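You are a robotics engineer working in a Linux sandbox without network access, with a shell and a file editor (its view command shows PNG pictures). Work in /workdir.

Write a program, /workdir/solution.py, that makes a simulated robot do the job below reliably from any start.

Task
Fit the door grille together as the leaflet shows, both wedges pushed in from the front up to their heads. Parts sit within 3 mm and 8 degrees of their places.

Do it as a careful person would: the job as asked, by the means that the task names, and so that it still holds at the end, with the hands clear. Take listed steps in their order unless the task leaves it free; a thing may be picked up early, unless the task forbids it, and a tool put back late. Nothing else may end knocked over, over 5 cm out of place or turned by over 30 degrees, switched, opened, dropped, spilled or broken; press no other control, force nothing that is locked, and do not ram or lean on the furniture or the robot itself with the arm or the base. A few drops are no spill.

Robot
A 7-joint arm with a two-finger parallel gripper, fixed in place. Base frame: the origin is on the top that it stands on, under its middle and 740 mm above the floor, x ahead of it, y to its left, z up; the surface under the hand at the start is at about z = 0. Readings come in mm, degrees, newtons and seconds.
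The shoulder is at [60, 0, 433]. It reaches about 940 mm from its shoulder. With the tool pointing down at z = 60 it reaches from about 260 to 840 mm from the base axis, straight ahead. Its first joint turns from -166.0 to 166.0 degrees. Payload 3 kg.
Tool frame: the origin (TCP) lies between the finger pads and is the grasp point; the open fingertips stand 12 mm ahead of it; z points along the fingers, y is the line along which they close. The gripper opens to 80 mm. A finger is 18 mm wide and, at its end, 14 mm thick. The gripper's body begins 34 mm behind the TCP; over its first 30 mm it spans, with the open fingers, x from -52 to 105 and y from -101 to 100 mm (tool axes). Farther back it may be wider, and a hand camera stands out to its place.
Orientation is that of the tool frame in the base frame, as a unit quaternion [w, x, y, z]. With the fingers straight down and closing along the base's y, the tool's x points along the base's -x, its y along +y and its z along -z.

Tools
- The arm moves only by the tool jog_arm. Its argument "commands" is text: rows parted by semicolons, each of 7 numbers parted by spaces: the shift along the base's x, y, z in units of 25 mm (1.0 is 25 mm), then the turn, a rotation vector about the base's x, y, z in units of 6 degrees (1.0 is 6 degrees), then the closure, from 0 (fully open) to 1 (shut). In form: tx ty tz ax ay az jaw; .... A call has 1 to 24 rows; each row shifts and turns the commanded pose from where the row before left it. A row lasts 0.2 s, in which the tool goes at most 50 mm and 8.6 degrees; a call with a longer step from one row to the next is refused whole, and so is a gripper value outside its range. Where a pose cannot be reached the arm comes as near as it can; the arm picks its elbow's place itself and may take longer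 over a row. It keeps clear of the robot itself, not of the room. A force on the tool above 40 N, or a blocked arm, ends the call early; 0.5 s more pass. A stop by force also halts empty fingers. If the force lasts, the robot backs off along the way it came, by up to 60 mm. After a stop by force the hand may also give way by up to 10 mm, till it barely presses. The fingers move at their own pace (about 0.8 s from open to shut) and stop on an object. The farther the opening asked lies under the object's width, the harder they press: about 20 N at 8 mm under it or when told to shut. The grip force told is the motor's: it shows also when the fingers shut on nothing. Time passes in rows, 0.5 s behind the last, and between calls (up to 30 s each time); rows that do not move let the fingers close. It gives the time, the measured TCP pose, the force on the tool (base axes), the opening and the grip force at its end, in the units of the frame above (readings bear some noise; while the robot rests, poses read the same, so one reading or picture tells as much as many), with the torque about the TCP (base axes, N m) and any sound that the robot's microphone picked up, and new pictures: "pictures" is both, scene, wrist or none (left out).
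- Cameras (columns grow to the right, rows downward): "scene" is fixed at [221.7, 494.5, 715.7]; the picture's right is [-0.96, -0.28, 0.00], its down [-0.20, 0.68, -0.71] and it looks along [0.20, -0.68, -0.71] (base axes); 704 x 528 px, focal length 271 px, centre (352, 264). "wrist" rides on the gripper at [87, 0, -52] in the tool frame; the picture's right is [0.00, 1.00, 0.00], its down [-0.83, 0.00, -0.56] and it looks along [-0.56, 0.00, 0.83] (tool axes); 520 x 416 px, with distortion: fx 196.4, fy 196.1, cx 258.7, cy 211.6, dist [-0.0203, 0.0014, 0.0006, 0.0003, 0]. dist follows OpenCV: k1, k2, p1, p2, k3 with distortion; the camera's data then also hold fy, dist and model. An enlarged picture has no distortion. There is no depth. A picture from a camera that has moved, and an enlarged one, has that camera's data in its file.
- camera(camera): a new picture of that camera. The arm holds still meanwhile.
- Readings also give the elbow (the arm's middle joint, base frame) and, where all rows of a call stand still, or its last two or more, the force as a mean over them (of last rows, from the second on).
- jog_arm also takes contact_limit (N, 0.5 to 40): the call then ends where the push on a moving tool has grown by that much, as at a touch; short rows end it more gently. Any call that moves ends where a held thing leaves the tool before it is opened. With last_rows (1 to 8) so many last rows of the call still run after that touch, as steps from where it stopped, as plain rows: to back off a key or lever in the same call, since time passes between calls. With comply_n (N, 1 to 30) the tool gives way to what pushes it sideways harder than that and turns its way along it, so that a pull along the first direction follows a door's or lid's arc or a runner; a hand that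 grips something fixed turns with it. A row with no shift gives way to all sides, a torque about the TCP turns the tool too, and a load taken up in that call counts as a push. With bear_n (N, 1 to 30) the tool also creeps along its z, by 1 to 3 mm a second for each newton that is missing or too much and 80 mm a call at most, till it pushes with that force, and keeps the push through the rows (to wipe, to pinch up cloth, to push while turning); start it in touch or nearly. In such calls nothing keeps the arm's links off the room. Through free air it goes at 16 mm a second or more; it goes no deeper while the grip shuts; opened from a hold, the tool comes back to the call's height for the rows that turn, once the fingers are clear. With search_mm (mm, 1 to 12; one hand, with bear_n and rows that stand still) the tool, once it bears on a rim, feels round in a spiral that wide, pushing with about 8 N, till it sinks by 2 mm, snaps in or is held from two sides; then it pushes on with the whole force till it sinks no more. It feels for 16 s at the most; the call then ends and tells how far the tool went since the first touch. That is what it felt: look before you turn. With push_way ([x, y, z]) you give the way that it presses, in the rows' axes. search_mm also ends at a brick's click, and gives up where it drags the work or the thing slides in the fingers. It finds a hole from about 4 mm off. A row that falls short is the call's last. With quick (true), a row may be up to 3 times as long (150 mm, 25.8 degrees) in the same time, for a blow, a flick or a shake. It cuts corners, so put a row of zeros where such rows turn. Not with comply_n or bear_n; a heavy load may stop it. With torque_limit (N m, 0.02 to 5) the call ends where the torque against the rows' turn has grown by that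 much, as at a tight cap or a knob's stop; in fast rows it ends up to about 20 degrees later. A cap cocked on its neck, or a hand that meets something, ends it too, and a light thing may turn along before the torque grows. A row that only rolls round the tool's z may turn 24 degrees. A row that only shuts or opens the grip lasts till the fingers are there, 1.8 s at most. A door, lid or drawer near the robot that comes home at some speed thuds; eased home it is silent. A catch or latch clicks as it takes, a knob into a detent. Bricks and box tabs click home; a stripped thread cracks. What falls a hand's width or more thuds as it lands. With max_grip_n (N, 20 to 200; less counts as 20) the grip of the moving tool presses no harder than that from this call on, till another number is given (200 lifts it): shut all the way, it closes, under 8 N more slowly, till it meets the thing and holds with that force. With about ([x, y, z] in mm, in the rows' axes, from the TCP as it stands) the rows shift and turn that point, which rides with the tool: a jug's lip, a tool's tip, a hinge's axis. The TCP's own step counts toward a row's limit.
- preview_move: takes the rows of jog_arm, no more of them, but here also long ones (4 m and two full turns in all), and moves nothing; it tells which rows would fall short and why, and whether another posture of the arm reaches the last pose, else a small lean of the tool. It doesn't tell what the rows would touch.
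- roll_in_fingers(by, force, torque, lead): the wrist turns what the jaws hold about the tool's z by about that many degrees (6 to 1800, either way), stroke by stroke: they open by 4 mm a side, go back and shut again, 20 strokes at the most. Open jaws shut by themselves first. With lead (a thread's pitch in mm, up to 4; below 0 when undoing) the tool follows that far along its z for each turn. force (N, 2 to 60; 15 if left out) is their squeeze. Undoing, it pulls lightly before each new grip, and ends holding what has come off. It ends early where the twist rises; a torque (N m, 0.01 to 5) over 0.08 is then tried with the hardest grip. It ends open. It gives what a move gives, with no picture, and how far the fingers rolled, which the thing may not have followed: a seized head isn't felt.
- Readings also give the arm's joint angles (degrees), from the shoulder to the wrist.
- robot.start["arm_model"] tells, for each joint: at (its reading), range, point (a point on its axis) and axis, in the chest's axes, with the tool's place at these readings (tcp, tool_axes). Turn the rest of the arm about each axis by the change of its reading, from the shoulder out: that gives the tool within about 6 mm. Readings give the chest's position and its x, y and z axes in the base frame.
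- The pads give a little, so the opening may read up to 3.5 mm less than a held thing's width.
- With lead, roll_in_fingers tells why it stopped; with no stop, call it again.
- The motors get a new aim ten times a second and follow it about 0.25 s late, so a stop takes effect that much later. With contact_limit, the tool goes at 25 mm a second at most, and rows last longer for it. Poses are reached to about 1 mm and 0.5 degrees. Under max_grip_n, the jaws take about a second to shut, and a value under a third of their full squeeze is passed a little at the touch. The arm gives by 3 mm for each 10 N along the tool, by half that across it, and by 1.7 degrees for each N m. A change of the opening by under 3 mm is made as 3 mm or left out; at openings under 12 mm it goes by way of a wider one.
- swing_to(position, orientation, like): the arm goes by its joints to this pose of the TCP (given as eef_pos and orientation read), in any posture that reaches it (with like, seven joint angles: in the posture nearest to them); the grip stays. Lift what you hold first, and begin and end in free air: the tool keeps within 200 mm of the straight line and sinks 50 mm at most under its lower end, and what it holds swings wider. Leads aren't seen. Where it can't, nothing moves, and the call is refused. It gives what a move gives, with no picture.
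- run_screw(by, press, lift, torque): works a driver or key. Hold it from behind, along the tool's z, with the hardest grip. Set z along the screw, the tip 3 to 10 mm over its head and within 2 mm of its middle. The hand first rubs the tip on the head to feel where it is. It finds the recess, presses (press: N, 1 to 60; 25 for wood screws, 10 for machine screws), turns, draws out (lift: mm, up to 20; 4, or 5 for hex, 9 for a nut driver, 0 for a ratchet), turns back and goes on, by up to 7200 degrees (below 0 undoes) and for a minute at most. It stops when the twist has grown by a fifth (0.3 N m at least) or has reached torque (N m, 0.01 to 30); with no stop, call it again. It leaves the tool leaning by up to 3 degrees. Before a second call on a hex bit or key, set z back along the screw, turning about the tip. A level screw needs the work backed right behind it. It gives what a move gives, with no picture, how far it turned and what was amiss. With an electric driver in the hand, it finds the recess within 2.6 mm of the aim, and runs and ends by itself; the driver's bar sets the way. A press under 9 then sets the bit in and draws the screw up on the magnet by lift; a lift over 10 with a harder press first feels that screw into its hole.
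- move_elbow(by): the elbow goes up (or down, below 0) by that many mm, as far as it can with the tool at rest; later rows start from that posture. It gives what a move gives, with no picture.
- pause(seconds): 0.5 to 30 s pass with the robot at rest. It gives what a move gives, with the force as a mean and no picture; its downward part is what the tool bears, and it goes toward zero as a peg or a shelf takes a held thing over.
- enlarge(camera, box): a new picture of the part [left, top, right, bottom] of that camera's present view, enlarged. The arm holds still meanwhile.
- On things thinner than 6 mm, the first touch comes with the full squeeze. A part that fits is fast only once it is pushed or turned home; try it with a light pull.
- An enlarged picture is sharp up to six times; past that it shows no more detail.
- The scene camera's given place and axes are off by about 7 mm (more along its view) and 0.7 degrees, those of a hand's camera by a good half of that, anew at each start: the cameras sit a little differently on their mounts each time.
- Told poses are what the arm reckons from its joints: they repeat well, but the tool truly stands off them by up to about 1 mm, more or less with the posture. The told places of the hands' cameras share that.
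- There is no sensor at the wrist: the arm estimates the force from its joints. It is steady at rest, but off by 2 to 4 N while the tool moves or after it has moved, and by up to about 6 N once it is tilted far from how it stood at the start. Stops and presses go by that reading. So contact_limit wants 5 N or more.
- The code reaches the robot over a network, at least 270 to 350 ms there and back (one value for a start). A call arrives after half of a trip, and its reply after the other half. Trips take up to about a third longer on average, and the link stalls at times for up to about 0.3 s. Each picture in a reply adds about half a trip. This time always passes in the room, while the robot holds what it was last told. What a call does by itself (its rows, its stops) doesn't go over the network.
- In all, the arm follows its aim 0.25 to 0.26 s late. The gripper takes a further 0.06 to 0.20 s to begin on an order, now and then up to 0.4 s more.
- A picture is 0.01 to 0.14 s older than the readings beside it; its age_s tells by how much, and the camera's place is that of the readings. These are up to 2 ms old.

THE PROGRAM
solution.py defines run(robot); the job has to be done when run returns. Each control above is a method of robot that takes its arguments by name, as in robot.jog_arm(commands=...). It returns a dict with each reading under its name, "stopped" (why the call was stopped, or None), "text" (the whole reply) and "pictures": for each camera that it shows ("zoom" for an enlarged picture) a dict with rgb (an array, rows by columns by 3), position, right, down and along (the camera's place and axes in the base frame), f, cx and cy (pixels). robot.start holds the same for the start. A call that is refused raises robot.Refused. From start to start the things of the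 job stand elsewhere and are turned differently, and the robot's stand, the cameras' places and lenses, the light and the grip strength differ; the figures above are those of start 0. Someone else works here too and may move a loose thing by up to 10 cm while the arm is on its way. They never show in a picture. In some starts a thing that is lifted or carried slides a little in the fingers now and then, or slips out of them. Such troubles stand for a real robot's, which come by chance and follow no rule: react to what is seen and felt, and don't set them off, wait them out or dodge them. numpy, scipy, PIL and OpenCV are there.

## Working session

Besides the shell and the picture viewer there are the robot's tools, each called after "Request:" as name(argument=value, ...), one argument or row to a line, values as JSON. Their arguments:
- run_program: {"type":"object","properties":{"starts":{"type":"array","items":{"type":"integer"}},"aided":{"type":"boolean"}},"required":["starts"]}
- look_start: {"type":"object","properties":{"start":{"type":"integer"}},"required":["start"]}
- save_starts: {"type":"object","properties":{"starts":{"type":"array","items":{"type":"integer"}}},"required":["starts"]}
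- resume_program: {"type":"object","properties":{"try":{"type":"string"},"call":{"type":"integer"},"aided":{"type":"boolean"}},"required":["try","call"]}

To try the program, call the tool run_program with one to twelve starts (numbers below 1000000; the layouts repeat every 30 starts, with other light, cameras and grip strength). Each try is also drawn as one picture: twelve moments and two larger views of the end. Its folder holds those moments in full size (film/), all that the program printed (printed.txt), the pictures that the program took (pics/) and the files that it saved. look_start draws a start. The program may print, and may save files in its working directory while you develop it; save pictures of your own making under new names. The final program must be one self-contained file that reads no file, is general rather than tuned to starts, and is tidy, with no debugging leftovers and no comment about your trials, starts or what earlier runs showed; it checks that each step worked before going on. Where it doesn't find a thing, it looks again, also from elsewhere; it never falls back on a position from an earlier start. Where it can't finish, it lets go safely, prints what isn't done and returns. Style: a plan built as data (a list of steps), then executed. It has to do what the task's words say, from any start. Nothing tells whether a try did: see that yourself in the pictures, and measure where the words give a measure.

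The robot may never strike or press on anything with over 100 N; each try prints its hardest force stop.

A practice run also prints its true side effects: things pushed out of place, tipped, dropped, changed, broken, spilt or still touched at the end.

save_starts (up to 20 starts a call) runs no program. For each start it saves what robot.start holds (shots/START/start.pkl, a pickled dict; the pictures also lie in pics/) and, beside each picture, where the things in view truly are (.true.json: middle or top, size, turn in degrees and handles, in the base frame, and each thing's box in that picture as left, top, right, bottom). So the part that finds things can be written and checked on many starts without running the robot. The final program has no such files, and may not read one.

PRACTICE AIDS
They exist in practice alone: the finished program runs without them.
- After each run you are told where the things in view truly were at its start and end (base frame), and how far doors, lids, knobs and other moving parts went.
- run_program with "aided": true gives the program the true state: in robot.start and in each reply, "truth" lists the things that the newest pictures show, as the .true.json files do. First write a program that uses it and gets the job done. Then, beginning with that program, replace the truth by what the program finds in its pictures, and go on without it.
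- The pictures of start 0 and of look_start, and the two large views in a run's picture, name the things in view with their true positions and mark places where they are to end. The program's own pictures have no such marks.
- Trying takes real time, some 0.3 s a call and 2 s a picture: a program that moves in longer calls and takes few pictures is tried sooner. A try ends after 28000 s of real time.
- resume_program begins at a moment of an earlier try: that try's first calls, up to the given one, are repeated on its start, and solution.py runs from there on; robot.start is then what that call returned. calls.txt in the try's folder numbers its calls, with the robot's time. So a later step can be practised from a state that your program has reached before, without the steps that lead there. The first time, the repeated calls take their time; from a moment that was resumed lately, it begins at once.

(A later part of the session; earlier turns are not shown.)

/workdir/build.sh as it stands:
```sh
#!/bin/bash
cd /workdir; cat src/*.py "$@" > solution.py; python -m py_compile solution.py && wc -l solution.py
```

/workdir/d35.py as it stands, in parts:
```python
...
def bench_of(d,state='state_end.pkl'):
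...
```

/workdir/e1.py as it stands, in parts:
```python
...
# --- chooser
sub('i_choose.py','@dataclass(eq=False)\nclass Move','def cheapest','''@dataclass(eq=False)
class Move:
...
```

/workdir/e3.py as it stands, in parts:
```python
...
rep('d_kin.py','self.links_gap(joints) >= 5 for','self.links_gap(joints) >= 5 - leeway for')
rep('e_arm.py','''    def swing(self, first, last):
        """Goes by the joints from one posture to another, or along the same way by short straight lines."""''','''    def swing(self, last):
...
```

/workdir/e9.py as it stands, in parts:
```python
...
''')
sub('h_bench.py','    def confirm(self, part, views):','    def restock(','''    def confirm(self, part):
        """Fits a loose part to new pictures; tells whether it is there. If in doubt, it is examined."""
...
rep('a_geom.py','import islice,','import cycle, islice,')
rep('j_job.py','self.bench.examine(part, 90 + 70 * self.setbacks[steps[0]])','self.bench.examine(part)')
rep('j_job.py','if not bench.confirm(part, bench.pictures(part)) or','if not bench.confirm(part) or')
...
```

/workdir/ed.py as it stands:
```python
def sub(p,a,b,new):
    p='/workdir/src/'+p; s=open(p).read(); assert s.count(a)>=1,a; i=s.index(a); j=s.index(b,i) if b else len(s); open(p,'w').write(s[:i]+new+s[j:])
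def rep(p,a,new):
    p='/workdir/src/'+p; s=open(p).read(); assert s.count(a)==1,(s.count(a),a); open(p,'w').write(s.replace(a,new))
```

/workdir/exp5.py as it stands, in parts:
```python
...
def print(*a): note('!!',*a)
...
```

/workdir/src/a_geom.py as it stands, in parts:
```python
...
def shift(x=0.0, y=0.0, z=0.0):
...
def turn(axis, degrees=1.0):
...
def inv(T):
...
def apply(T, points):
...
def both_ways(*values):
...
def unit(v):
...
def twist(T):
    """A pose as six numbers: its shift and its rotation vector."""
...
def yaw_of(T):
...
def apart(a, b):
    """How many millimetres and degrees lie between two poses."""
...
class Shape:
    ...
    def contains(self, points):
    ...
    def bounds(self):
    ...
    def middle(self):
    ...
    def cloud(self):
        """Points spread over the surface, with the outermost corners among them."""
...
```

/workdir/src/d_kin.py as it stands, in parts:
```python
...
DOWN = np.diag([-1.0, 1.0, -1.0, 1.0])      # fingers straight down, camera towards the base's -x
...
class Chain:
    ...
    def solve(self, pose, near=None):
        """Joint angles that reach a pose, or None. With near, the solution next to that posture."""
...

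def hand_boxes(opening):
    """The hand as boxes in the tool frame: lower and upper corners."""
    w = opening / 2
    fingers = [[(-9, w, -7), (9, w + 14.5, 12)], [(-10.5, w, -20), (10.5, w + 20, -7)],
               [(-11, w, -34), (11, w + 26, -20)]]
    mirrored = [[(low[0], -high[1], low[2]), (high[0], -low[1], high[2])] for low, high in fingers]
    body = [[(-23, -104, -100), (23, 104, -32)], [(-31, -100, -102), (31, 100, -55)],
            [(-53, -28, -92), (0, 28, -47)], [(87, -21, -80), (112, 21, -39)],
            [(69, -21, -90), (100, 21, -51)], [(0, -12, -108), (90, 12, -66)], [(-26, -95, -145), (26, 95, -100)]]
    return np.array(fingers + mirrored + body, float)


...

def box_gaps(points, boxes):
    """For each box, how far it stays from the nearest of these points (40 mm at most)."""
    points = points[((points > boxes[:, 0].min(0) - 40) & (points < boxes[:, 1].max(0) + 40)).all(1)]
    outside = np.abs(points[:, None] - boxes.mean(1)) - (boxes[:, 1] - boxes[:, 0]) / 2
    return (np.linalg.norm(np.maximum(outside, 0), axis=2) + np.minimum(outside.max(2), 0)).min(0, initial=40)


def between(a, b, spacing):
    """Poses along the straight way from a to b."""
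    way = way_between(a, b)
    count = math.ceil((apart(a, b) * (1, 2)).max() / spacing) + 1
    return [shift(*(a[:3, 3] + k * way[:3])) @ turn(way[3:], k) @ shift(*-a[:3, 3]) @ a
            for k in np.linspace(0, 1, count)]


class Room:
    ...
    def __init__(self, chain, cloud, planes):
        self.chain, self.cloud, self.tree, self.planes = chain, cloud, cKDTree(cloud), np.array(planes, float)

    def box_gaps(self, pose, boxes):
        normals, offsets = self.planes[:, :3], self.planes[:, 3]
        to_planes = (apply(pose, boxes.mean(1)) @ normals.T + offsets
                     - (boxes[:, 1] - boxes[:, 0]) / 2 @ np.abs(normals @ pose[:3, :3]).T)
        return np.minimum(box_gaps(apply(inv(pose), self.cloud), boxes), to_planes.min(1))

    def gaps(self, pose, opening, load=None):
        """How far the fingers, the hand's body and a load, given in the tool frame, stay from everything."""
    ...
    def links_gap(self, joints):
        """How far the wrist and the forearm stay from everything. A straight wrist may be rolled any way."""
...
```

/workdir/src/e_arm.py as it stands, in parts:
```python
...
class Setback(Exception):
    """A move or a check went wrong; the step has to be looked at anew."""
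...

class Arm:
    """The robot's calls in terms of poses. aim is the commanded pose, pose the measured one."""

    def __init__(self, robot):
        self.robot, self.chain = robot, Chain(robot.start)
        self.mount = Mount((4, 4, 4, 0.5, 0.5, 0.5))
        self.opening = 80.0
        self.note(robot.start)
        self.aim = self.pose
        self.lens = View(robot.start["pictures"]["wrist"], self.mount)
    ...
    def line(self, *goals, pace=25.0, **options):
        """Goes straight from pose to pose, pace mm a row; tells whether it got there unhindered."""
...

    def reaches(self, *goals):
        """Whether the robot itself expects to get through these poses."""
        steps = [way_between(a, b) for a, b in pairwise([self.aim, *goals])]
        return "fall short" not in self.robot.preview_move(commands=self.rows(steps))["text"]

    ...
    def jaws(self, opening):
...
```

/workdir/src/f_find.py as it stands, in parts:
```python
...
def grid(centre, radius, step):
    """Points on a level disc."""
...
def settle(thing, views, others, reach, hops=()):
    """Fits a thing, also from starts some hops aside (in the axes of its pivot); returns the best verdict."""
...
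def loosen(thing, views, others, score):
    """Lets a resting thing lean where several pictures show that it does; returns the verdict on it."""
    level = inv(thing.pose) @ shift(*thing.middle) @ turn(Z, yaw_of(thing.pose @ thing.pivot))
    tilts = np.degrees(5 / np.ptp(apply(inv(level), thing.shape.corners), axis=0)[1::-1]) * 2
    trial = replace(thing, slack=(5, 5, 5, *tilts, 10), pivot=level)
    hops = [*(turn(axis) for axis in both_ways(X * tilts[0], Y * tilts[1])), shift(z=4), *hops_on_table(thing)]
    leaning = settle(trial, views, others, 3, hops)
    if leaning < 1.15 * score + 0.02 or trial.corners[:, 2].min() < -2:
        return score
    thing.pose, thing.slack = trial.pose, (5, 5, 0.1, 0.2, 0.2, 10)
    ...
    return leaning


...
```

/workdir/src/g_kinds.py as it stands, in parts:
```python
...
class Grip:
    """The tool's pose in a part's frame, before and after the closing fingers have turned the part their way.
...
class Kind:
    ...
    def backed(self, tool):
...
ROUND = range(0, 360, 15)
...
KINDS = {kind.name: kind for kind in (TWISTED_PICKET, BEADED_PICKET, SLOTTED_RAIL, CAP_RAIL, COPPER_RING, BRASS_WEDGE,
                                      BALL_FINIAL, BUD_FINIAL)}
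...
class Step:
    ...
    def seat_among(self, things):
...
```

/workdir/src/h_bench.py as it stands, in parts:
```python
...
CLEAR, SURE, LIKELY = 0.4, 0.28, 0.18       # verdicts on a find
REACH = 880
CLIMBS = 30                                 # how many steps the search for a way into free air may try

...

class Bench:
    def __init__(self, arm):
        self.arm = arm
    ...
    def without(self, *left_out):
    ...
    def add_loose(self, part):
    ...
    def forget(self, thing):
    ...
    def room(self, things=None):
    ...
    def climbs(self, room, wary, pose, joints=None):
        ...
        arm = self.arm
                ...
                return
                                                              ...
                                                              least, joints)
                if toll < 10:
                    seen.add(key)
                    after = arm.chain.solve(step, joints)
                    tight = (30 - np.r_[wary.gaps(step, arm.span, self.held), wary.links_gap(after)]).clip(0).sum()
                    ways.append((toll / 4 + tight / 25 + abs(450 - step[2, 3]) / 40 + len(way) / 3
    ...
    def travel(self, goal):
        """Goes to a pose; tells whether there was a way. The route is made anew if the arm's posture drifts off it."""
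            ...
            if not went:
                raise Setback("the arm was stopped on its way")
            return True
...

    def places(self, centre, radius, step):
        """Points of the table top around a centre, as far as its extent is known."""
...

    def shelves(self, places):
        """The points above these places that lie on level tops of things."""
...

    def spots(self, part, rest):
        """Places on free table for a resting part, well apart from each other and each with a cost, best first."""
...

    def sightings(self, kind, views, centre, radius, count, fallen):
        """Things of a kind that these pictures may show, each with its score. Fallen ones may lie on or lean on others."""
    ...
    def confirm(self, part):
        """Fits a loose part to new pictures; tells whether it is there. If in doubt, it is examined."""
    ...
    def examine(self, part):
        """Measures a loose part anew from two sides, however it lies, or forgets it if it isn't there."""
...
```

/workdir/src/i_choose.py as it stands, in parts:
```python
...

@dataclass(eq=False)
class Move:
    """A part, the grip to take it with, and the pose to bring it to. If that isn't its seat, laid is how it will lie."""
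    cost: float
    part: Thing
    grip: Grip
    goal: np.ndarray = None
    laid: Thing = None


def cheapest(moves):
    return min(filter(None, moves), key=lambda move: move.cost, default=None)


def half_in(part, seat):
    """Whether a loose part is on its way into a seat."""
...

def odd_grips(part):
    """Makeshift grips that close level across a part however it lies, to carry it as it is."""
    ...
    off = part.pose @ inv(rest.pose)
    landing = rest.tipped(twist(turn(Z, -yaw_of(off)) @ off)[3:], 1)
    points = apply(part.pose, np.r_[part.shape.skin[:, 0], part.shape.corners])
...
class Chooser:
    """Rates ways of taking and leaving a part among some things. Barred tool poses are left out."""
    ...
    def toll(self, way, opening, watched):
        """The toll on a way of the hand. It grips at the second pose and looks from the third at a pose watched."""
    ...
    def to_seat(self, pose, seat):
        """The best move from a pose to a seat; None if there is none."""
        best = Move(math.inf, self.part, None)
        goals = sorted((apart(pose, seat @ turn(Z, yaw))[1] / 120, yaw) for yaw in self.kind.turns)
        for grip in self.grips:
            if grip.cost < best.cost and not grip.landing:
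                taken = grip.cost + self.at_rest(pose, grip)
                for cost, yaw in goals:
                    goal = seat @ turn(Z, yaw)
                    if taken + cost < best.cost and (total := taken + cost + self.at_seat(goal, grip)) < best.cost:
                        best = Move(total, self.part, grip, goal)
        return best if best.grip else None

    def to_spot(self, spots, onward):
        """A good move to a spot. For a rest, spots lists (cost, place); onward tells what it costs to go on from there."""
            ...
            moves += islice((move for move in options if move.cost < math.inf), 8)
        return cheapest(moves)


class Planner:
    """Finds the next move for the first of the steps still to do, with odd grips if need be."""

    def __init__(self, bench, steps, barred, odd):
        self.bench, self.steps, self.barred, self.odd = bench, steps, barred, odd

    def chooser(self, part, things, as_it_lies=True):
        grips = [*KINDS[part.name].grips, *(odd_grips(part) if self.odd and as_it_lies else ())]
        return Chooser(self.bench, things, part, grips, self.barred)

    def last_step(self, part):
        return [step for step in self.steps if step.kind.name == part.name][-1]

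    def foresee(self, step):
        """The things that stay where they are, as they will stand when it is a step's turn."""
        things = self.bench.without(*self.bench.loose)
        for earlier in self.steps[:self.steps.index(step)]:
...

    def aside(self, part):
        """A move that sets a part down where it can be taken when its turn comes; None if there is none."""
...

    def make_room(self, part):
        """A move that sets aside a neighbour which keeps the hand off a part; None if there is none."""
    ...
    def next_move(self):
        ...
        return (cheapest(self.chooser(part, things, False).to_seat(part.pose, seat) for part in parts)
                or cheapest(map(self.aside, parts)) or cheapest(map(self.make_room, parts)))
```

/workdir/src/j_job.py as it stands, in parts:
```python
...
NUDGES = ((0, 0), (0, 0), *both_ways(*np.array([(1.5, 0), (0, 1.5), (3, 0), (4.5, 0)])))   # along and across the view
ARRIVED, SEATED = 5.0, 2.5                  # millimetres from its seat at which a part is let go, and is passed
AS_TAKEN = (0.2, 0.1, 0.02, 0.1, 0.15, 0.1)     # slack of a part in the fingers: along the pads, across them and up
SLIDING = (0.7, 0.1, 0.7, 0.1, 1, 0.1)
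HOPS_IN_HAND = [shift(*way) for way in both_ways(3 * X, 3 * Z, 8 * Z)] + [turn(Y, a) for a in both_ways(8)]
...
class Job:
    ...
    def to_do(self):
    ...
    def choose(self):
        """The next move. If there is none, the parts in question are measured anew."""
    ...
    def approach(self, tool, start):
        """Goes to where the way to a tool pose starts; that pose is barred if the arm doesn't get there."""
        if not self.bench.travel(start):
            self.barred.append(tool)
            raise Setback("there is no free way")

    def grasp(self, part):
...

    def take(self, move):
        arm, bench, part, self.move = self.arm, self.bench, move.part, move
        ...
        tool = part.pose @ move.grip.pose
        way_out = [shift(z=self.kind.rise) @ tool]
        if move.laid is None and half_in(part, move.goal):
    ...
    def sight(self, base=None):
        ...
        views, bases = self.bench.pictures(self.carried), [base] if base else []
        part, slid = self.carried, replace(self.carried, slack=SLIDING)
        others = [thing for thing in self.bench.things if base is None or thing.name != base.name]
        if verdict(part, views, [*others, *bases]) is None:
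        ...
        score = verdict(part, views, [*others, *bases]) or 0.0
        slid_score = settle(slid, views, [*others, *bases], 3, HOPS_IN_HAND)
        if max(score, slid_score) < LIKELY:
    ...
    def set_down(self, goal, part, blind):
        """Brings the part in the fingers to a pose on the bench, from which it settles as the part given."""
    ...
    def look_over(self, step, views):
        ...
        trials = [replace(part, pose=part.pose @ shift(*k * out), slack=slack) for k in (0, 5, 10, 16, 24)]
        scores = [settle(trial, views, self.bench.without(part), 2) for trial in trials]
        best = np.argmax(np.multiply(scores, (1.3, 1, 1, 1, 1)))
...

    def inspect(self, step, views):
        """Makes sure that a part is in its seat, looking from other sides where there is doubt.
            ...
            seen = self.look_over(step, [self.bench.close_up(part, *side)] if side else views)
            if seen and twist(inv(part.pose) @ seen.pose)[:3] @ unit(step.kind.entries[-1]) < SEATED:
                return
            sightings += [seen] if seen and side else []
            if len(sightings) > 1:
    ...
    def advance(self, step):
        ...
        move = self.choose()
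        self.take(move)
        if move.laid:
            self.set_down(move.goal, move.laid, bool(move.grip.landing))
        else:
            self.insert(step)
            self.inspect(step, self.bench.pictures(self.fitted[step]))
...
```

```bash
cd /workdir; python - <<'E'
from ed import *
rep('e_arm.py','''class Arm:
''','''class Blocked(Setback):
    def __init__(self):
        super().__init__("the arm was stopped on its way")


class Arm:
''')
rep('h_bench.py','''raise Setback("the arm was stopped on its way")''','raise Blocked()')
rep('h_bench.py','''                if toll < 10:
                    seen.add(key)
                    after = arm.chain.solve(step, joints)
''','''                if toll < 10 and (after := arm.chain.solve(step, joints)) is not None:
                    seen.add(key)
''')
sub('h_bench.py','    def spots(self, part, rest):','    def sightings(','''    def clearance(self, part, rest):
        """A function that tells how much free table there is round a resting part at some places and a yaw."""
        covered = cKDTree(np.r_[self.cells[~self.bare, :2], self.room(self.without(part)).cloud[:, :2]])
        footprint = apply(rest.pose, part.shape.cloud[::5])
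        return lambda places, yaw: covered.query(
            (places[:, None] + apply(turn(Z, yaw), footprint))[..., :2])[0].min(1, initial=60)

    def spots(self, part, rest):
        """Places on free table for a resting part, well apart from each other and each with a cost, best first."""
        places, clearance, spots = self.places(self.base[:3, 3], 500, 20), self.clearance(part, rest), []
        places = places[np.abs(np.linalg.norm(places, axis=1) - 520) < 200]
        far = np.linalg.norm(places - part.middle, axis=1) / 400 + ((np.linalg.norm(places, axis=1) - 540) / 160) ** 4
        for yaw in yaw_of(self.base) + np.arange(0, 360, 15):
            clear = clearance(places, yaw)
            costs = np.where(clear > 10, (60 - clear) / 15 + far, np.inf)
            while costs.min() < np.inf:
                place = places[costs.argmin()]
                spots.append((costs.min(), shift(*place) @ turn(Z, yaw)))
                costs[np.linalg.norm(places - place, axis=1) < 65] = np.inf
        return sorted(spots, key=lambda spot: spot[0])

    def free_run(self, part, way):
        """How far a part can slide one way before it meets something."""
        skin = part.shape.skin[::1 + len(part.shape.skin) // 200]
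        lengths = np.arange(0, LONGEST_DRAG, 6)
        points = apply(part.pose, skin[:, 0] - 2 * skin[:, 1]) + lengths[:, None, None] * way
        blocked = np.zeros(len(lengths), bool)
        for thing in self.without(part):
            local = apply(inv(thing.pose), points)
            near = ((local > thing.shape.bounds[0]) & (local < thing.shape.bounds[1])).all(2)
            blocked[np.nonzero(near)[0][thing.shape.contains(local[near])]] = True
        return lengths[1:][blocked[1:]].min(initial=LONGEST_DRAG)

''')
rep('h_bench.py',"REACH = 880\n","REACH, LONGEST_DRAG = 880, 280\n")
rep('e_arm.py','''    def reaches(self''','''    def wipe(self, way, force):
        """Goes a level way while bearing down with a force."""
        self.line(shift(*way) @ self.aim, pace=max(4, np.linalg.norm(way) / 23), bear_n=force, push_way=[0, 0, -1])
        self.aim = self.pose

    def reaches(self''')
# ---- planner
sub('i_choose.py','@dataclass(eq=False)\nclass Move:','def cheapest','''@dataclass(eq=False)
class Move:
    """A part, the grip to take it with, and the pose to bring it to. If that isn't its seat, laid is how it will lie.

    With a grip of no width, the part is not lifted but dragged along under the shut finger tips."""
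    cost: float
    part: Thing
    grip: Grip
    goal: np.ndarray = None
    laid: Thing = None


''')
sub('i_choose.py','def odd_grips(part):','    landing = rest.tipped','''def nearest_rest(part):
    """The way to rest on the table that is most like a part's pose, and the place that leads to that pose."""
    kind = KINDS[part.name]
    rest = max(filter(None, (kind.laid, *kind.fallen)), key=lambda rest: rest.pose[2, :3] @ part.pose[2, :3])
    return rest, part.pose @ inv(rest.pose)


def touches(part):
    """Ways to put the shut finger tips on top of a part, at its middle or towards an end."""
    level = shift(*part.middle) @ turn(Z, yaw_of(nearest_rest(part)[1]))
    points = apply(inv(level) @ part.pose, part.shape.skin[:, 0])
    end = points[:, 0].max() - 7
    for along in (0, *both_ways(end / 2, end)) if KINDS[part.name].long else (0,):
        top = points[np.linalg.norm(points[:, :2] - (along, 0), axis=1) < 11, 2].max(initial=0)
        for yaw, tilt in product(range(0, 360, 30), (0, *both_ways(15, 30, 45))):
            tool = level @ shift(along, 0, top) @ turn(Z, yaw) @ turn(Y, tilt) @ DOWN @ shift(9 * np.sign(tilt), 0, -12)
            yield Grip(inv(part.pose) @ tool, inv(part.pose) @ tool, 0, 2 + abs(tilt) / 20, 0)


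def odd_grips(part):
    """Makeshift grips that close level across a part however it lies, to carry it as it is."""
    rest, off = nearest_rest(part)
''')
rep('i_choose.py','''        return cheapest(moves)


class Planner''','''        return cheapest(moves)

    def to_slide(self, slides):
        """The best way to drag the part by one of some slides, each a cost, a shift and how it will lie then.

        The finger tips have to lead, for a part would swing round in front of them."""
        pose, takes = self.part.pose, sorted(self.takes(self.part.pose), key=lambda take: take.cost)
        moves = []
        for (cost, way, laid), take in product(slides, takes):
            tool = pose @ take.grip.pose
            lead = (apply(tool, 12 * Z) - self.part.middle) * (1, 1, 0)
            if (np.linalg.norm(lead - max(lead @ unit(way), 0) * unit(way)) < 10 + 0.2 * np.linalg.norm(lead)
                    and cost + take.cost < min((move.cost for move in moves), default=math.inf)):
                total = cost + take.grip.cost + self.toll([shift(*way) @ tool, tool, self.kind.backed(tool)], 0, pose)
                moves += [replace(take, cost=total, goal=shift(*way) @ pose, laid=laid)] * (total < math.inf)
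        return cheapest(moves)


class Planner''')
sub('i_choose.py','    def aside(self, part):','    def make_room','''    def onward(self, part):
        """A function that tells what it will cost to go on with a part from a pose when its turn comes."""
        step = self.last_step(part)
        things = self.foresee(step)
        later, seat = self.chooser(part, [*things, *self.bench.loose], False), step.seat_among(things)

        def cost(pose):
            if move := later.to_seat(pose, seat):
                return move.cost
            turning_over = cheapest(take for take in later.takes(pose) if pose[2, 2] < 0.9 and step.kind.laid)
            return 30 + turning_over.cost if turning_over else math.inf

        return cost

    def aside(self, part):
        """A move that sets a part down where it can be taken when its turn comes; None if there is none."""
        spots = cache(lambda rest: self.bench.spots(part, rest))
        return self.chooser(part, self.bench.things).to_spot(spots, self.onward(part))

    def drag(self, part):
        """A move that drags a part to where it can be taken, or at least to where it lies freer; None if none does."""
        bench, (rest, off) = self.bench, nearest_rest(part)
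        clearance, onward, yaw, slides = bench.clearance(part, rest), self.onward(part), yaw_of(off), []
        for bearing in (yaw, yaw + 180, *yaw_of(bench.base) + np.arange(0, 360, 30)):
            way = apply(turn(Z, bearing), X)
            shifts = np.arange(30, bench.free_run(part, way), 25)[:, None] * way
            places = part.middle * (1, 1, 0) + shifts
            for step, place, clear in zip(shifts, places, clearance(places, yaw)):
                laid = rest.thing(part.name, shift(*place) @ turn(Z, yaw))
                ahead = min(onward(laid.pose), 50) if clear > 2 else 60
                if np.linalg.norm(place) < REACH - 130:
                    slides.append((ahead + (60 - clear) / 15 + np.linalg.norm(step) / 60, step, laid))
        slides.sort(key=lambda slide: slide[0])
        return Chooser(bench, bench.things, part, touches(part), self.barred).to_slide(slides)

''')
rep('i_choose.py','''                or cheapest(map(self.aside, parts)) or cheapest(map(self.make_room, parts)))''',
'''                or cheapest(map(self.aside, parts)) or cheapest(map(self.make_room, parts))
                or cheapest(self.drag(part) for part in parts if self.odd and not half_in(part, seat)))''')
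# ---- job
sub('j_job.py','SLIDING = (','SIDES = ','''SLIDING, SWINGING = (0.4, 0.1, 1, 0.1, 0.2, 0.1), (0.7, 0.1, 1, 0.1, 1, 0.1)    # of a short part and of a long one
SLIDES = [shift(*way) for way in (*both_ways(3 * X, 3 * Z, 8 * Z), -15 * Z)]
SWINGS = [*SLIDES, turn(Y, 8), turn(Y, -8)]
''')
rep('j_job.py',"        part, slid = self.carried, replace(self.carried, slack=SLIDING)\n","        slack, hops = (SWINGING, SWINGS) if self.kind.long else (SLIDING, SLIDES)\n        part, slid = self.carried, replace(self.carried, slack=slack)\n")
rep('j_job.py',"3, HOPS_IN_HAND)","3, hops)")
rep('j_job.py','''        if not self.bench.travel(start):
            self.barred.append(tool)
            raise Setback("there is no free way")
''','''        with suppress(Blocked):
            if self.bench.travel(start):
                return
        self.barred.append(tool)
        raise Setback("there is no free way")
''')
sub('j_job.py','    def take(self, move):','        way_out = [shift','''    def reach_for(self, move):
        """Brings the fingers before a part and makes sure of its place; returns the tool pose to go on to."""
        arm, part, self.move = self.arm, move.part, move
        arm.jaws(min(arm.opening, move.grip.opening))
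        tool = part.pose @ move.grip.pose
        self.approach(tool, self.kind.backed(tool))
        arm.jaws(move.grip.opening)
        expected = part.pose
        if not self.bench.confirm(part) or (apart(part.pose, expected) > (5, 10)).any():
            raise Setback("it is no longer where it was")
        return part.pose @ move.grip.pose

    def drag(self, move):
        """Bears on a part with the shut finger tips and draws it along, then looks where it has got to."""
        arm, bench = self.arm, self.bench
        way = (move.goal - move.part.pose)[:3, 3]
        tool = self.reach_for(move)
        self.barred.append(tool)
        arm.line(tool @ shift(z=-12), pace=5, contact_limit=10)
        arm.line(shift(z=-3) @ tool, pace=1.5, contact_limit=6)
        arm.wipe(way, BEARING)
        arm.line(shift(z=15) @ arm.aim, pace=5)
        bench.forget(move.part)
        bench.add_loose(move.laid)
        bench.examine(move.laid)

    def take(self, move):
        arm, part, tool = self.arm, move.part, self.reach_for(move)
''')
rep('j_job.py',"ARRIVED, SEATED","BEARING = 12                                # newtons with which a part is dragged\nARRIVED, SEATED")
rep('j_job.py','''        self.take(move)
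        if move.laid:
            self.set_down(move.goal, move.laid, bool(move.grip.landing))
        else:
''','''        if not move.grip.width:
            self.drag(move)
        elif move.laid:
            self.take(move)
            self.set_down(move.goal, move.laid, bool(move.grip.landing))
        else:
            self.take(move)
''')
sub('j_job.py','        scores = [settle(trial, views, self.bench.without(part), 2)','    def inspect','''        trials += [replace(part, pose=part.pose @ alike, slack=slack, pivot=inv(alike)) for alike in step.kind.lookalikes]
        scores = [settle(trial, views, self.bench.without(part), 2) for trial in trials]
        best = np.argmax(np.multiply(scores, [1.3, 1, 1, 1, 1, *[1.15] * len(step.kind.lookalikes)]))
        return trials[best] if scores[best] > SURE else None

''')
rep('j_job.py','''            if seen and twist(inv(part.pose) @ seen.pose)[:3] @ unit(step.kind.entries[-1]) < SEATED:
                return
''','''            if seen and apart(part.pose, seen.pose)[1] < 8 and (
                    twist(inv(part.pose) @ seen.pose)[:3] @ unit(step.kind.entries[-1]) < SEATED):
                return
''')
E
./build.sh; cat > d55.py <<'E'
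from d48 import *
for d,st in (('runs/030_start5','state162.pkl'),('runs/030_start16','state142.pkl')):
    J,fs,view=bench_of(d,st); b=J.bench; t0=time.time(); m=J.choose(); L=inv(b.base)
    tool=L@m.part.pose@m.grip.pose
    print(time.time()-t0,m.cost,apply(L,m.part.middle),'->',apply(L,m.laid.middle),m.grip.width,'tool',tool[:3,3],'z',tool[:3,2],'x',tool[:3,0])
    print([(t.name[:5],apply(L,t.middle)[:2].round()) for t in b.loose])
E
export OMP_NUM_THREADS=1 OPENBLAS_NUM_THREADS=1; python d55.py
```

```text
2213 solution.pyTraceback (most recent call last):
  File "/workdir/d55.py", line 3, in <module>
    J,fs,view=bench_of(d,st); b=J.bench; t0=time.time(); m=J.choose(); L=inv(b.base)
                                                           ~~~~~~~~^^
  File "/workdir/src/j_job.py", line 35, in choose
    if move := Planner(self.bench, steps, self.barred, odd).next_move():
               ~~~~~~~~~~~~~~~~~~~~~~~~~~~~~~~~~~~~~~~~~~~~~~~~~~~~~~^^
  File "/workdir/src/i_choose.py", line 232, in next_move
    or cheapest(self.drag(part) for part in parts if self.odd and not half_in(part, seat)))
       ~~~~~~~~^^^^^^^^^^^^^^^^^^^^^^^^^^^^^^^^^^^^^^^^^^^^^^^^^^^^^^^^^^^^^^^^^^^^^^^^^^^
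  File "/workdir/src/i_choose.py", line 20, in cheapest
    return min(filter(None, moves), key=lambda move: move.cost, default=None)
  File "/workdir/src/i_choose.py", line 232, in <genexpr>
    or cheapest(self.drag(part) for part in parts if self.odd and not half_in(part, seat)))
                ~~~~~~~~~^^^^^^
  File "/workdir/src/i_choose.py", line 204, in drag
    return Chooser(bench, bench.things, part, touches(part), self.barred).to_slide(slides)
           ~~~~~~~~~~~~~~~~~~~~~~~~~~~~~~~~~~~~~~~~~~~~~~~~~~~~~~~~~~~~~~~~~~~~~~~^^^^^^^^
  File "/workdir/src/i_choose.py", line 147, in to_slide
    moves += [replace(take, cost=total, goal=shift(*way) @ pose, laid=laid)] * (total < math.inf)
             ~~~~~~~~~~~~~~~~~~~~~~~~~~~~~~~~~~~~~~~~~~~~~~~~~~~~~~~~~~~~~~~~^~~~~~~~~~~~~~~~~~~~
TypeError: can't multiply sequence by non-int of type 'numpy.bool'
```

```bash
cd /workdir; python - <<'E'
from ed import *
sub('i_choose.py','        moves = []\n        for (cost, way, laid), take','\n\nclass Planner','''        best = Move(math.inf, self.part, None)
        for (cost, way, laid), take in product(slides, takes):
            tool = pose @ take.grip.pose
            lead = (apply(tool, 12 * Z) - self.part.middle) * (1, 1, 0)
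            off_line = np.linalg.norm(lead - max(lead @ unit(way), 0) * unit(way))
            if cost + take.cost < best.cost and off_line < 10 + 0.2 * np.linalg.norm(lead):
                total = cost + take.grip.cost + self.toll([shift(*way) @ tool, tool, self.kind.backed(tool)], 0, pose)
                best = cheapest((best, Move(total, self.part, take.grip, shift(*way) @ pose, laid)))
        return best if best.grip else None
''')
E
./build.sh; export OMP_NUM_THREADS=1 OPENBLAS_NUM_THREADS=1; python d55.py
```

```text
2213 solution.py
26.536590337753296 65.46871982232844 [-12.87 -46.32   9.14] -> [-38.85 -61.32   4.  ] 0 tool [-11.81 -48.15  32.26] z [-0.35  0.61 -0.71] x [-0.35  0.61  0.71]
[('cap r', array([   0., -162.])), ('bud f', array([227.,  15.])), ('coppe', array([-320., -125.])), ('ball ', array([ -1., 104.])), ('brass', array([ 293., -222.])), ('coppe', array([-320.,  -65.])), ('brass', array([ 220., -133.])), ('ball ', array([ 251., -207.])), ('coppe', array([-240.,  -65.])), ('coppe', array([-240., -125.])), ('slott', array([-13., -46.]))]
22.217469692230225 72.32080823906723 [ 15.86 -45.56   9.12] -> [ 41.84 -60.56   4.  ] 0 tool [ 14.8  -47.4   32.44] z [ 0.35  0.61 -0.71] x [0.35 0.61 0.71]
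[('cap r', array([   1., -157.])), ('bud f', array([100.,  69.])), ('coppe', array([-240.,  -65.])), ('coppe', array([-320., -125.])), ('coppe', array([-240., -125.])), ('coppe', array([-320.,  -65.])), ('ball ', array([  97., -227.])), ('brass', array([285., -24.])), ('brass', array([ 213., -106.])), ('ball ', array([ 229., -214.])), ('slott', array([ 16., -46.]))]
```

```bash
cd /workdir; cat > d56.py <<'E'
from d48 import *
for d,st in (('runs/030_start5','state162.pkl'),('runs/030_start16','state142.pkl')):
    J,fs,view=bench_of(d,st); b=J.bench; L=inv(b.base); p=b.loose[-1]; rest,off=nearest_rest(p); yaw=yaw_of(off)
    print('yaw',yaw-yaw_of(b.base),[(int(a),int(b.free_run(p,apply(turn(Z,yaw_of(b.base)+a),X)))) for a in (yaw-yaw_of(b.base),yaw-yaw_of(b.base)+180,*range(0,360,30))])
    P=Planner(b,J.to_do(),[],True); t0=time.time()
    tk=list(Chooser(b,b.things,p,touches(p),[]).takes(p.pose)); print(time.time()-t0,len(tk))
    print([(round(t.cost,1),apply(L@p.pose@t.grip.pose,12*Z).round()) for t in sorted(tk,key=lambda t:t.cost)[:8]])
    on=P.onward(p); cl=b.clearance(p,rest)
    for x in (130,160,190,220,250):
        pl=apply(b.base,(x,-46,0)); t0=time.time(); print(x,cl(pl[None],yaw),on(shift(*pl)@turn(Z,yaw)@rest.pose),round(time.time()-t0,2),end='; ')
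    print()
E
export OMP_NUM_THREADS=1 OPENBLAS_NUM_THREADS=1; python d56.py
```

```text
yaw -0.025473262691434684 [(0, 280), (179, 96), (0, 280), (30, 18), (60, 12), (90, 12), (120, 12), (150, 18), (180, 96), (210, 54), (240, 30), (270, 24), (300, 30), (330, 48)]
1.8091483116149902 8
[(np.float64(4.8), array([-116.,  -46.,   20.])), (np.float64(5.6), array([-118.,  -46.,   22.])), (np.float64(10.1), array([-127.,  -41.,   22.])), (np.float64(11.2), array([-16., -41.,  24.])), (np.float64(12.7), array([-118.,  -43.,   22.])), (np.float64(13.4), array([ 94., -40.,  20.])), (np.float64(13.5), array([ 39., -41.,  24.])), (np.float64(18.3), array([-72., -41.,  24.]))]
130 [0.66] inf 1.43; 160 [0.88] inf 1.32; 190 [0.72] 4.3814963476372215 0.18; 220 [1.26] 4.78407672364715 0.11; 250 [4.81] 11.09139259102317 0.07; 
yaw 0.05144504528828975 [(0, 138), (180, 120), (0, 138), (30, 12), (60, 6), (90, 6), (120, 6), (150, 12), (180, 120), (210, 48), (240, 30), (270, 24), (300, 30), (330, 48)]
1.6795313358306885 5
[(np.float64(5.5), array([-90., -42.,  23.])), (np.float64(6.0), array([-36., -40.,  24.])), (np.float64(8.7), array([ 19., -40.,  24.])), (np.float64(10.6), array([130., -40.,  22.])), (np.float64(10.8), array([121., -45.,  22.]))]
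130 [0.2] inf 1.49; 160 [0.64] inf 1.34; 190 [0.44] 3.6487428085337847 0.16; 220 [0.61] 3.543255700326014 0.13; 250 [0.28] 4.273919786023082 0.07; 
```

```bash
cd /workdir; python - <<'E'
from ed import *
sub('i_choose.py','    def to_slide(self, slides):','\n\nclass Planner','''    def to_slide(self, slides, onward):
        """A good way to drag the part by one of some slides, each a cost, a shift and how the part will lie then.

        The finger tips have to lead, for a part would swing round in front of them."""
        pose, takes = self.part.pose, sorted(self.takes(self.part.pose), key=lambda take: take.cost)

        def pulls(cost, way, laid):
            for take in takes:
                tool = pose @ take.grip.pose
                lead = (apply(tool, 12 * Z) - self.part.middle) * (1, 1, 0)
                if np.linalg.norm(lead - max(lead @ unit(way), 0) * unit(way)) < 10 + 0.2 * np.linalg.norm(lead):
                    if (toll := self.toll([shift(*way) @ tool, tool, self.kind.backed(tool)], 0, pose)) < math.inf:
                        yield Move(cost + take.grip.cost + toll, self.part, take.grip, shift(*way) @ pose, laid)

        moves = filter(None, (cheapest(islice(pulls(*slide), 4)) for slide in slides))
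        return cheapest(replace(move, cost=move.cost + min(onward(move.laid.pose), 50)) for move in islice(moves, 8))
''')
sub('i_choose.py','    def drag(self, part):','    def make_room','''    def drag(self, part):
        """A move that drags a part to where it can be taken, or at least away from tall things; None if none does."""
        bench, (rest, off) = self.bench, nearest_rest(part)
        cloud, yaw, slides = bench.room(bench.without(part)).cloud, yaw_of(off), []
        tall, clearance = cKDTree(cloud[cloud[:, 2] > 45] * (1, 1, 0)), bench.clearance(part, rest)
        for bearing in (yaw, yaw + 180, *yaw_of(bench.base) + np.arange(0, 360, 30)):
            ways = np.arange(25, bench.free_run(part, apply(turn(Z, bearing), X)) - 5, 25)[:, None] * X
            ways = apply(turn(Z, bearing), ways)
            places = part.middle * (1, 1, 0) + ways
            costs = (np.linalg.norm(ways, axis=1) / 100 + (60 - clearance(places, yaw)) / 30
                     + (120 - tall.query(places)[0]).clip(0) / 5 + awkwardness(places))
            slides += [(cost, way, rest.thing(part.name, shift(*place) @ turn(Z, yaw)))
                       for cost, way, place in zip(costs, ways, places) if cost < 30]
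        slides.sort(key=lambda slide: slide[0])
        return Chooser(bench, bench.things, part, touches(part), self.barred).to_slide(slides, self.onward(part))

''')
rep('i_choose.py',"product(range(0, 360, 30), (0, *both_ways(15, 30, 45)))","product(ROUND, (0, *both_ways(15, 30, 45)))")
rep('h_bench.py',"np.linalg.norm(places - part.middle, axis=1) / 400 + ((np.linalg.norm(places, axis=1) - 540) / 160) ** 4","np.linalg.norm(places - part.middle, axis=1) / 400 + awkwardness(places)")
rep('h_bench.py','''class Bench:
''','''def awkwardness(places):
    """What it costs to work at places that lie close to the robot or far from it."""
    return ((np.linalg.norm(places, axis=1) - 540) / 160) ** 4


class Bench:
''')
rep('j_job.py',"arm.line(shift(z=-3) @ tool, pace=1.5, contact_limit=6)","arm.line(shift(z=-6) @ tool, pace=1.5, contact_limit=6)")
E
./build.sh; export OMP_NUM_THREADS=1 OPENBLAS_NUM_THREADS=1; python d55.py | grep -v '^\[('
```

```text
2220 solution.py
40.55319857597351 72.86449359265102 [-12.87 -46.32   9.14] -> [-37.87 -46.32   4.  ] 0 tool [-122.09  -46.27   30.51] z [ 0.5  -0.   -0.87] x [ 0.87 -0.    0.5 ]
41.28625273704529 73.73639092837992 [ 15.86 -45.56   9.12] -> [ 37.51 -58.06   4.  ] 0 tool [ 14.8  -47.4   32.44] z [ 0.35  0.61 -0.71] x [0.35 0.61 0.71]
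```

```bash
cd /workdir; cat > d56.py <<'E'
from d48 import *
for d,st in (('runs/030_start5','state162.pkl'),('runs/030_start16','state142.pkl')):
    J,fs,view=bench_of(d,st); b=J.bench; L=inv(b.base); p=b.loose[-1]; rest,off=nearest_rest(p); yaw=yaw_of(off)
    C=Chooser(b,b.things,p,touches(p),[]); tk=sorted(C.takes(p.pose),key=lambda t:t.cost); print(len(tk),'robot at',L[:3,3])
    for t in tk:
        tool=p.pose@t.grip.pose
        if apply(L@tool,12*Z)[0]<-30: continue
        out=[]
        for dx in (25,50,100,150,200):
            e=shift(*b.base[:3,0]*dx)@tool; out.append((round(C.room.toll([e,tool],0),1),C.room.gaps(e,0)[:2].round(), (lambda j:None if j is None else round(C.room.links_gap(j)))(b.arm.chain.solve(e))))
        print(round(t.cost,1),apply(L@tool,12*Z).round(),(L@tool)[:3,2],(L@tool)[:3,0],*[f'{float(a)}{b_}{c}' for a,b_,c in out])
E
export OMP_NUM_THREADS=1 OPENBLAS_NUM_THREADS=1; python d56.py
```

```text
13 robot at [ 469.57 -155.     -0.  ]
11.2 [-16. -41.  24.] [-0.35  0.61 -0.71] [-0.35  0.61  0.71] inf[10. -6.]32 inf[10.  4.]41 inf[10.  5.]52 inf[9. 2.]32 inf[17. 13.]1
13.4 [ 94. -40.  20.] [-0.25  0.43 -0.87] [ 0.43 -0.75 -0.5 ] inf[12.  8.]None inf[ 9. -7.]None inf[16.  4.]None inf[16. -8.]None inf[ 16. -21.]None
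13.5 [ 39. -41.  24.] [-0.35  0.61 -0.71] [-0.35  0.61  0.71] inf[10. -4.]51 inf[10.  2.]53 inf[9. 4.]28 inf[17. 11.]-1 inf[17. -7.]-22
11 robot at [ 470.62 -154.21   -0.  ]
8.1 [129. -39.  22.] [ 0.18  0.68 -0.71] [0.18 0.68 0.71] 4.0[11. 18.]47 4.3[13. 13.]53 inf[ 15. -11.]23 inf[ -3. -23.]-11 inf[ 15. -23.]-26
8.5 [129. -38.  20.] [ 0.13  0.48 -0.87] [0.22 0.84 0.5 ] 5.4[10.  7.]37 5.7[13. 10.]44 inf[15. -4.]40 inf[ -2. -21.]15 inf[ 15. -23.]-7
8.7 [ 19. -40.  24.] [ 0.35  0.61 -0.71] [0.35 0.61 0.71] inf[10. -6.]51 inf[10.  1.]51 inf[10.  5.]51 inf[9. 6.]50 inf[18.  2.]53
10.0 [125. -38.  20.] [-0.13  0.48 -0.87] [ 0.22 -0.84 -0.5 ] 7.3[10.  5.]46 13.5[14.  3.]53 15.1[15.  1.]25 inf[ -3. -18.]None inf[ 15. -23.]None
10.2 [121. -47.  22.] [-0.68 -0.18 -0.71] [-0.68 -0.18  0.71] 5.9[ 7. 18.]54 5.9[15. 16.]48 inf[ 15. -11.]21 inf[ -2. -23.]-9 inf[ 15. -22.]-27
10.6 [130. -40.  22.] [ 0.35  0.61 -0.71] [0.35 0.61 0.71] inf[11.  1.]48 inf[13.  2.]49 inf[15. -2.]46 inf[ -2. -23.]7 inf[ 15. -22.]-19
10.8 [121. -45.  22.] [-0.71 -0.   -0.71] [-0.71 -0.    0.71] 6.5[ 6. 18.]42 6.9[15. 12.]28 inf[ 15. -11.]3 inf[ -2. -23.]-23 inf[ 15. -23.]-33
```

```bash
cd /workdir; python - <<'E'
from ed import *
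sub('i_choose.py','    def drag(self, part):','    def make_room','''    def drag(self, part):
        """A move that drags a part to where it can be taken, or at least away from tall things; None if none does."""
        bench, (rest, off), others = self.bench, nearest_rest(part), self.bench.without(part)
        cloud, yaw, slides = bench.room(others).cloud, yaw_of(off), []
        tall = cKDTree(cloud[cloud[:, 2] > 45, :2])
        for bearing in (yaw, yaw + 180, *yaw_of(bench.base) + np.arange(0, 360, 30)):
            way = apply(turn(Z, bearing), X)
            for length in STROKES[STROKES < bench.free_run(part, way) - 3]:
                laid = rest.thing(part.name, shift(*(part.middle + length * way)[:2]) @ turn(Z, yaw))
                cramped = (120 - tall.query(laid.cloud[::5, :2])[0]).clip(0).mean()
                if bench.on_table(laid.middle[None]).all():
                    slides.append((cramped / 2 + length / 50 + awkwardness(laid.middle), length * way, laid))
        slides.sort(key=lambda slide: slide[0])

        def onward(laid):
            chooser = self.chooser(laid, others)
            return next((take.cost for take in chooser.takes(laid.pose)), 30)

        return Chooser(bench, others, part, touches(part), self.barred).to_slide(slides, onward)

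''')
rep('i_choose.py',"cost=move.cost + min(onward(move.laid.pose), 50))","cost=move.cost + onward(move.laid))")
rep('i_choose.py',"product(ROUND, (0, *both_ways(15, 30, 45)))","product(ROUND, (0, *both_ways(12, 22, 35, 45, 52)))")
rep('i_choose.py','''@dataclass(eq=False)
class Move:''','''STROKES = np.array([15, 30, 50, 75, 100, 125, 150, 180, 220])   # lengths by which a part may be dragged


@dataclass(eq=False)
class Move:''')
sub('i_choose.py','    def onward(self, part):','    def drag(self, part):','''    def aside(self, part):
        """A move that sets a part down where it can be taken when its turn comes; None if there is none."""
        step = self.last_step(part)
        things = self.foresee(step)
        later, seat = self.chooser(part, [*things, *self.bench.loose], False), step.seat_among(things)

        def onward(pose):
            if move := later.to_seat(pose, seat):
                return move.cost
            turning_over = cheapest(take for take in later.takes(pose) if pose[2, 2] < 0.9 and step.kind.laid)
            return 30 + turning_over.cost if turning_over else math.inf

        return self.chooser(part, self.bench.things).to_spot(cache(lambda rest: self.bench.spots(part, rest)), onward)

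''')
sub('h_bench.py','    def places(self, centre','    def shelves','''    def on_table(self, points):
        """Which points lie over the table top, as far as its extent is known."""
        sides = ConvexHull(self.cells[self.bare, :2]).equations if self.bare.any() else np.zeros((1, 3))
        return (points[..., :2] @ sides[:, :2].T + sides[:, 2]).max(-1) < 10

    def places(self, centre, radius, step):
        """Points of the table top around a centre."""
        places = grid(centre * (1, 1, 0), radius, step)
        return places[self.on_table(places)]

''')
sub('h_bench.py','    def clearance(self, part, rest):','    def free_run','''    def spots(self, part, rest):
        """Places on free table for a resting part, well apart from each other and each with a cost, best first."""
        covered = cKDTree(np.r_[self.cells[~self.bare, :2], self.room(self.without(part)).cloud[:, :2]])
        places = self.places(self.base[:3, 3], 500, 20)
        places = places[awkwardness(places) < 2.5]
        far = np.linalg.norm(places - part.middle, axis=1) / 400 + awkwardness(places)
        footprint, spots = apply(rest.pose, part.shape.cloud[::5]), []
        for yaw in range(0, 360, 15):
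            turned = turn(Z, yaw_of(self.base) + yaw)
            clear = covered.query((places[:, None] + apply(turned, footprint))[..., :2])[0].min(1, initial=60)
            costs = np.where(clear > 10, (60 - clear) / 15 + far, np.inf)
            while costs.min() < np.inf:
                place = places[costs.argmin()]
                spots.append((costs.min(), shift(*place) @ turned))
                costs[np.linalg.norm(places - place, axis=1) < 65] = np.inf
        return sorted(spots, key=lambda spot: spot[0])

''')
rep('h_bench.py',"((np.linalg.norm(places, axis=1) - 540) / 160) ** 4","((np.linalg.norm(places, axis=-1) - 540) / 160) ** 4")
rep('h_bench.py',"REACH, LONGEST_DRAG = 880, 280\n","REACH = 880\n")
rep('h_bench.py',"    def free_run(self, part, way):\n        \"\"\"How far a part can slide one way before it meets something.\"\"\"","    def free_run(self, part, way, most):\n        \"\"\"How far a part can slide one way before it meets something.\"\"\"")
rep('h_bench.py',"np.arange(0, LONGEST_DRAG, 6)","np.arange(6, most + 9, 6)")
rep('h_bench.py',"return lengths[1:][blocked[1:]].min(initial=LONGEST_DRAG)","return lengths[blocked].min(initial=most + 6) - 6")
rep('i_choose.py',"STROKES[STROKES < bench.free_run(part, way) - 3]","STROKES[STROKES <= bench.free_run(part, way, STROKES[-1])]")
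rep('i_choose.py',"bench.on_table(laid.middle[None]).all()","bench.on_table(laid.middle + 50 * way)")
E
./build.sh; export OMP_NUM_THREADS=1 OPENBLAS_NUM_THREADS=1; cat > d55.py <<'E'
from d48 import *
import cProfile,pstats
pr=cProfile.Profile(); pr.enable()
for d,st in (('runs/030_start5','state162.pkl'),('runs/030_start16','state142.pkl')):
  J,fs,view=bench_of(d,st); b=J.bench; L=inv(b.base)
  for k in range(4):
    t0=time.time(); m=J.choose()
    tool=L@m.part.pose@m.grip.pose
    print(round(time.time()-t0),round(m.cost),apply(L,m.part.middle),'->',m.laid and apply(L,m.laid.middle),m.grip.width,'tool',tool[:3,3].round(),'z',tool[:3,2],'x',tool[:3,0])
    if not m.laid: break
    b.forget(m.part); b.add_loose(m.laid)
pr.disable(); pstats.Stats(pr).sort_stats('cumtime').print_stats(22)
E
python d55.py | cut -c1-170 | grep -v '^$'
```

```text
2220 solution.py
47 45 [-12.87 -46.32   9.14] -> [167.13 -46.4    4.  ] 0 tool [-13. -50.  32.] z [ 0.    0.79 -0.62] x [0.   0.62 0.79]
2 4 [167.13 -46.4    4.  ] -> None 24 tool [167. -46.  13.] z [-0.  0. -1.] x [ 1. -0. -0.]
54 55 [ 15.86 -45.56   9.12] -> [140.86 -45.56   4.  ] 0 tool [ 16. -49.  32.] z [-0.    0.79 -0.62] x [-0.    0.62  0.79]
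29 17 [140.86 -45.56   4.  ] -> [ -84.63 -226.36    4.  ] 24.000000000000057 tool [178. -46.  14.] z [-0. -0. -1.] x [ 1.  0. -0.]
2 3 [ -84.63 -226.36    4.  ] -> None 24 tool [ -85. -226.   13.] z [-0. -0. -1.] x [ 1. -0. -0.]
         32305639 function calls (32283158 primitive calls) in 133.381 seconds
   Ordered by: cumulative time
   List reduced from 420 to 22 due to restriction <22>
   ncalls  tottime  percall  cumtime  percall filename:lineno(function)
        5    0.000    0.000  133.371   26.674 /workdir/src/j_job.py:31(choose)
        8    0.011    0.001  133.371   16.671 /workdir/src/i_choose.py:223(next_move)
    34244    0.336    0.000  121.393    0.004 /workdir/src/i_choose.py:80(toll)
    32370    0.446    0.000  119.916    0.004 /workdir/src/d_kin.py:129(toll)
    34597    0.366    0.000  117.437    0.003 /workdir/src/i_choose.py:92(at_rest)
5214/2047    0.003    0.000  116.075    0.057 {built-in method builtins.min}
    58/24    0.000    0.000  116.074    4.836 /workdir/src/i_choose.py:22(cheapest)
      312    0.067    0.000  114.829    0.368 /workdir/src/i_choose.py:106(<genexpr>)
    42374    0.224    0.000   93.893    0.002 /workdir/src/d_kin.py:115(gaps)
    42374    0.713    0.000   92.740    0.002 /workdir/src/d_kin.py:109(box_gaps)
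    42374   21.657    0.001   85.917    0.002 /workdir/src/d_kin.py:86(box_gaps)
  1702967   63.641    0.000   63.641    0.000 {method 'reduce' of 'numpy.ufunc' objects}
        7    0.000    0.000   55.270    7.896 /workdir/src/i_choose.py:236(<genexpr>)
        2    0.013    0.007   55.270   27.635 /workdir/src/i_choose.py:190(drag)
        2    0.000    0.000   54.890   27.445 /workdir/src/i_choose.py:138(to_slide)
32472/18202    0.032    0.000   49.458    0.003 {built-in method builtins.any}
      102    0.001    0.000   49.435    0.485 /workdir/src/i_choose.py:109(can_take)
       18    0.003    0.000   41.972    2.332 /workdir/src/i_choose.py:153(<genexpr>)
        5    0.003    0.001   38.800    7.760 /workdir/src/i_choose.py:210(make_room)
       16    0.000    0.000   37.316    2.332 /workdir/src/i_choose.py:204(onward)
   227898    0.138    0.000   37.041    0.000 {method 'max' of 'numpy.ndarray' objects}
```

```bash
cd /workdir; python - <<'E'
from ed import *
sub('d_kin.py','def box_gaps(points, boxes):','def between','''def box_gaps(columns, boxes):
    """For each box, how far it stays from the nearest of some points, given as columns (40 mm at most)."""
    low, high = boxes.transpose(1, 2, 0)[..., None].astype(np.float32)
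    columns = columns[:, ((columns > low.min(1) - 40) & (columns < high.max(1) + 40)).all(0)]
    outside = np.abs(columns[:, None] - (low + high) / 2) - (high - low) / 2
    return (np.sqrt((np.maximum(outside, 0) ** 2).sum(0)) + np.minimum(outside.max(0), 0)).min(1, initial=40)


''')
rep('d_kin.py',"        self.chain, self.cloud, self.tree, self.planes = chain, cloud, cKDTree(cloud), np.array(planes, float)\n",
"        self.chain, self.cloud, self.tree, self.planes = chain, cloud, cKDTree(cloud), np.array(planes, float)\n        self.columns = np.vstack([cloud.T, np.ones(len(cloud))]).astype(np.float32, order=\"C\")\n")
rep('d_kin.py',"box_gaps(apply(inv(pose), self.cloud), boxes)","box_gaps(inv(pose)[:3].astype(np.float32) @ self.columns, boxes)")
rep('d_kin.py',"def hand_boxes(opening):","@cache\ndef hand_boxes(opening):")
E
./build.sh; export OMP_NUM_THREADS=1 OPENBLAS_NUM_THREADS=1; python d55.py | cut -c1-170 | grep -v '^$' | head -24
```

```text
2223 solution.py
41 45 [-12.87 -46.32   9.14] -> [167.13 -46.4    4.  ] 0 tool [-13. -50.  32.] z [ 0.    0.79 -0.62] x [0.   0.62 0.79]
1 4 [167.13 -46.4    4.  ] -> None 24 tool [167. -46.  13.] z [-0.  0. -1.] x [ 1. -0. -0.]
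44 55 [ 15.86 -45.56   9.12] -> [140.86 -45.56   4.  ] 0 tool [ 16. -49.  32.] z [-0.    0.79 -0.62] x [-0.    0.62  0.79]
23 17 [140.86 -45.56   4.  ] -> [ -84.63 -226.36    4.  ] 24.000000000000057 tool [178. -46.  14.] z [-0. -0. -1.] x [ 1.  0. -0.]
1 3 [ -84.63 -226.36    4.  ] -> None 24 tool [ -85. -226.   13.] z [-0. -0. -1.] x [ 1. -0. -0.]
         31631435 function calls (31608954 primitive calls) in 110.025 seconds
   Ordered by: cumulative time
   List reduced from 426 to 22 due to restriction <22>
   ncalls  tottime  percall  cumtime  percall filename:lineno(function)
        5    0.000    0.000  110.011   22.002 /workdir/src/j_job.py:31(choose)
        8    0.010    0.001  110.011   13.751 /workdir/src/i_choose.py:223(next_move)
    34244    0.292    0.000   98.275    0.003 /workdir/src/i_choose.py:80(toll)
    32370    0.380    0.000   96.963    0.003 /workdir/src/d_kin.py:132(toll)
5214/2047    0.003    0.000   95.316    0.047 {built-in method builtins.min}
    58/24    0.000    0.000   95.315    3.971 /workdir/src/i_choose.py:22(cheapest)
    34597    0.304    0.000   95.085    0.003 /workdir/src/i_choose.py:92(at_rest)
      312    0.059    0.000   93.098    0.298 /workdir/src/i_choose.py:106(<genexpr>)
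    42374    0.187    0.000   72.724    0.002 /workdir/src/d_kin.py:118(gaps)
    42374    1.411    0.000   72.282    0.002 /workdir/src/d_kin.py:112(box_gaps)
    42374   16.910    0.000   69.560    0.002 /workdir/src/d_kin.py:87(box_gaps)
  1660593   54.454    0.000   54.454    0.000 {method 'reduce' of 'numpy.ufunc' objects}
        7    0.000    0.000   45.407    6.487 /workdir/src/i_choose.py:236(<genexpr>)
        2    0.015    0.007   45.407   22.703 /workdir/src/i_choose.py:190(drag)
        2    0.000    0.000   45.008   22.504 /workdir/src/i_choose.py:138(to_slide)
```

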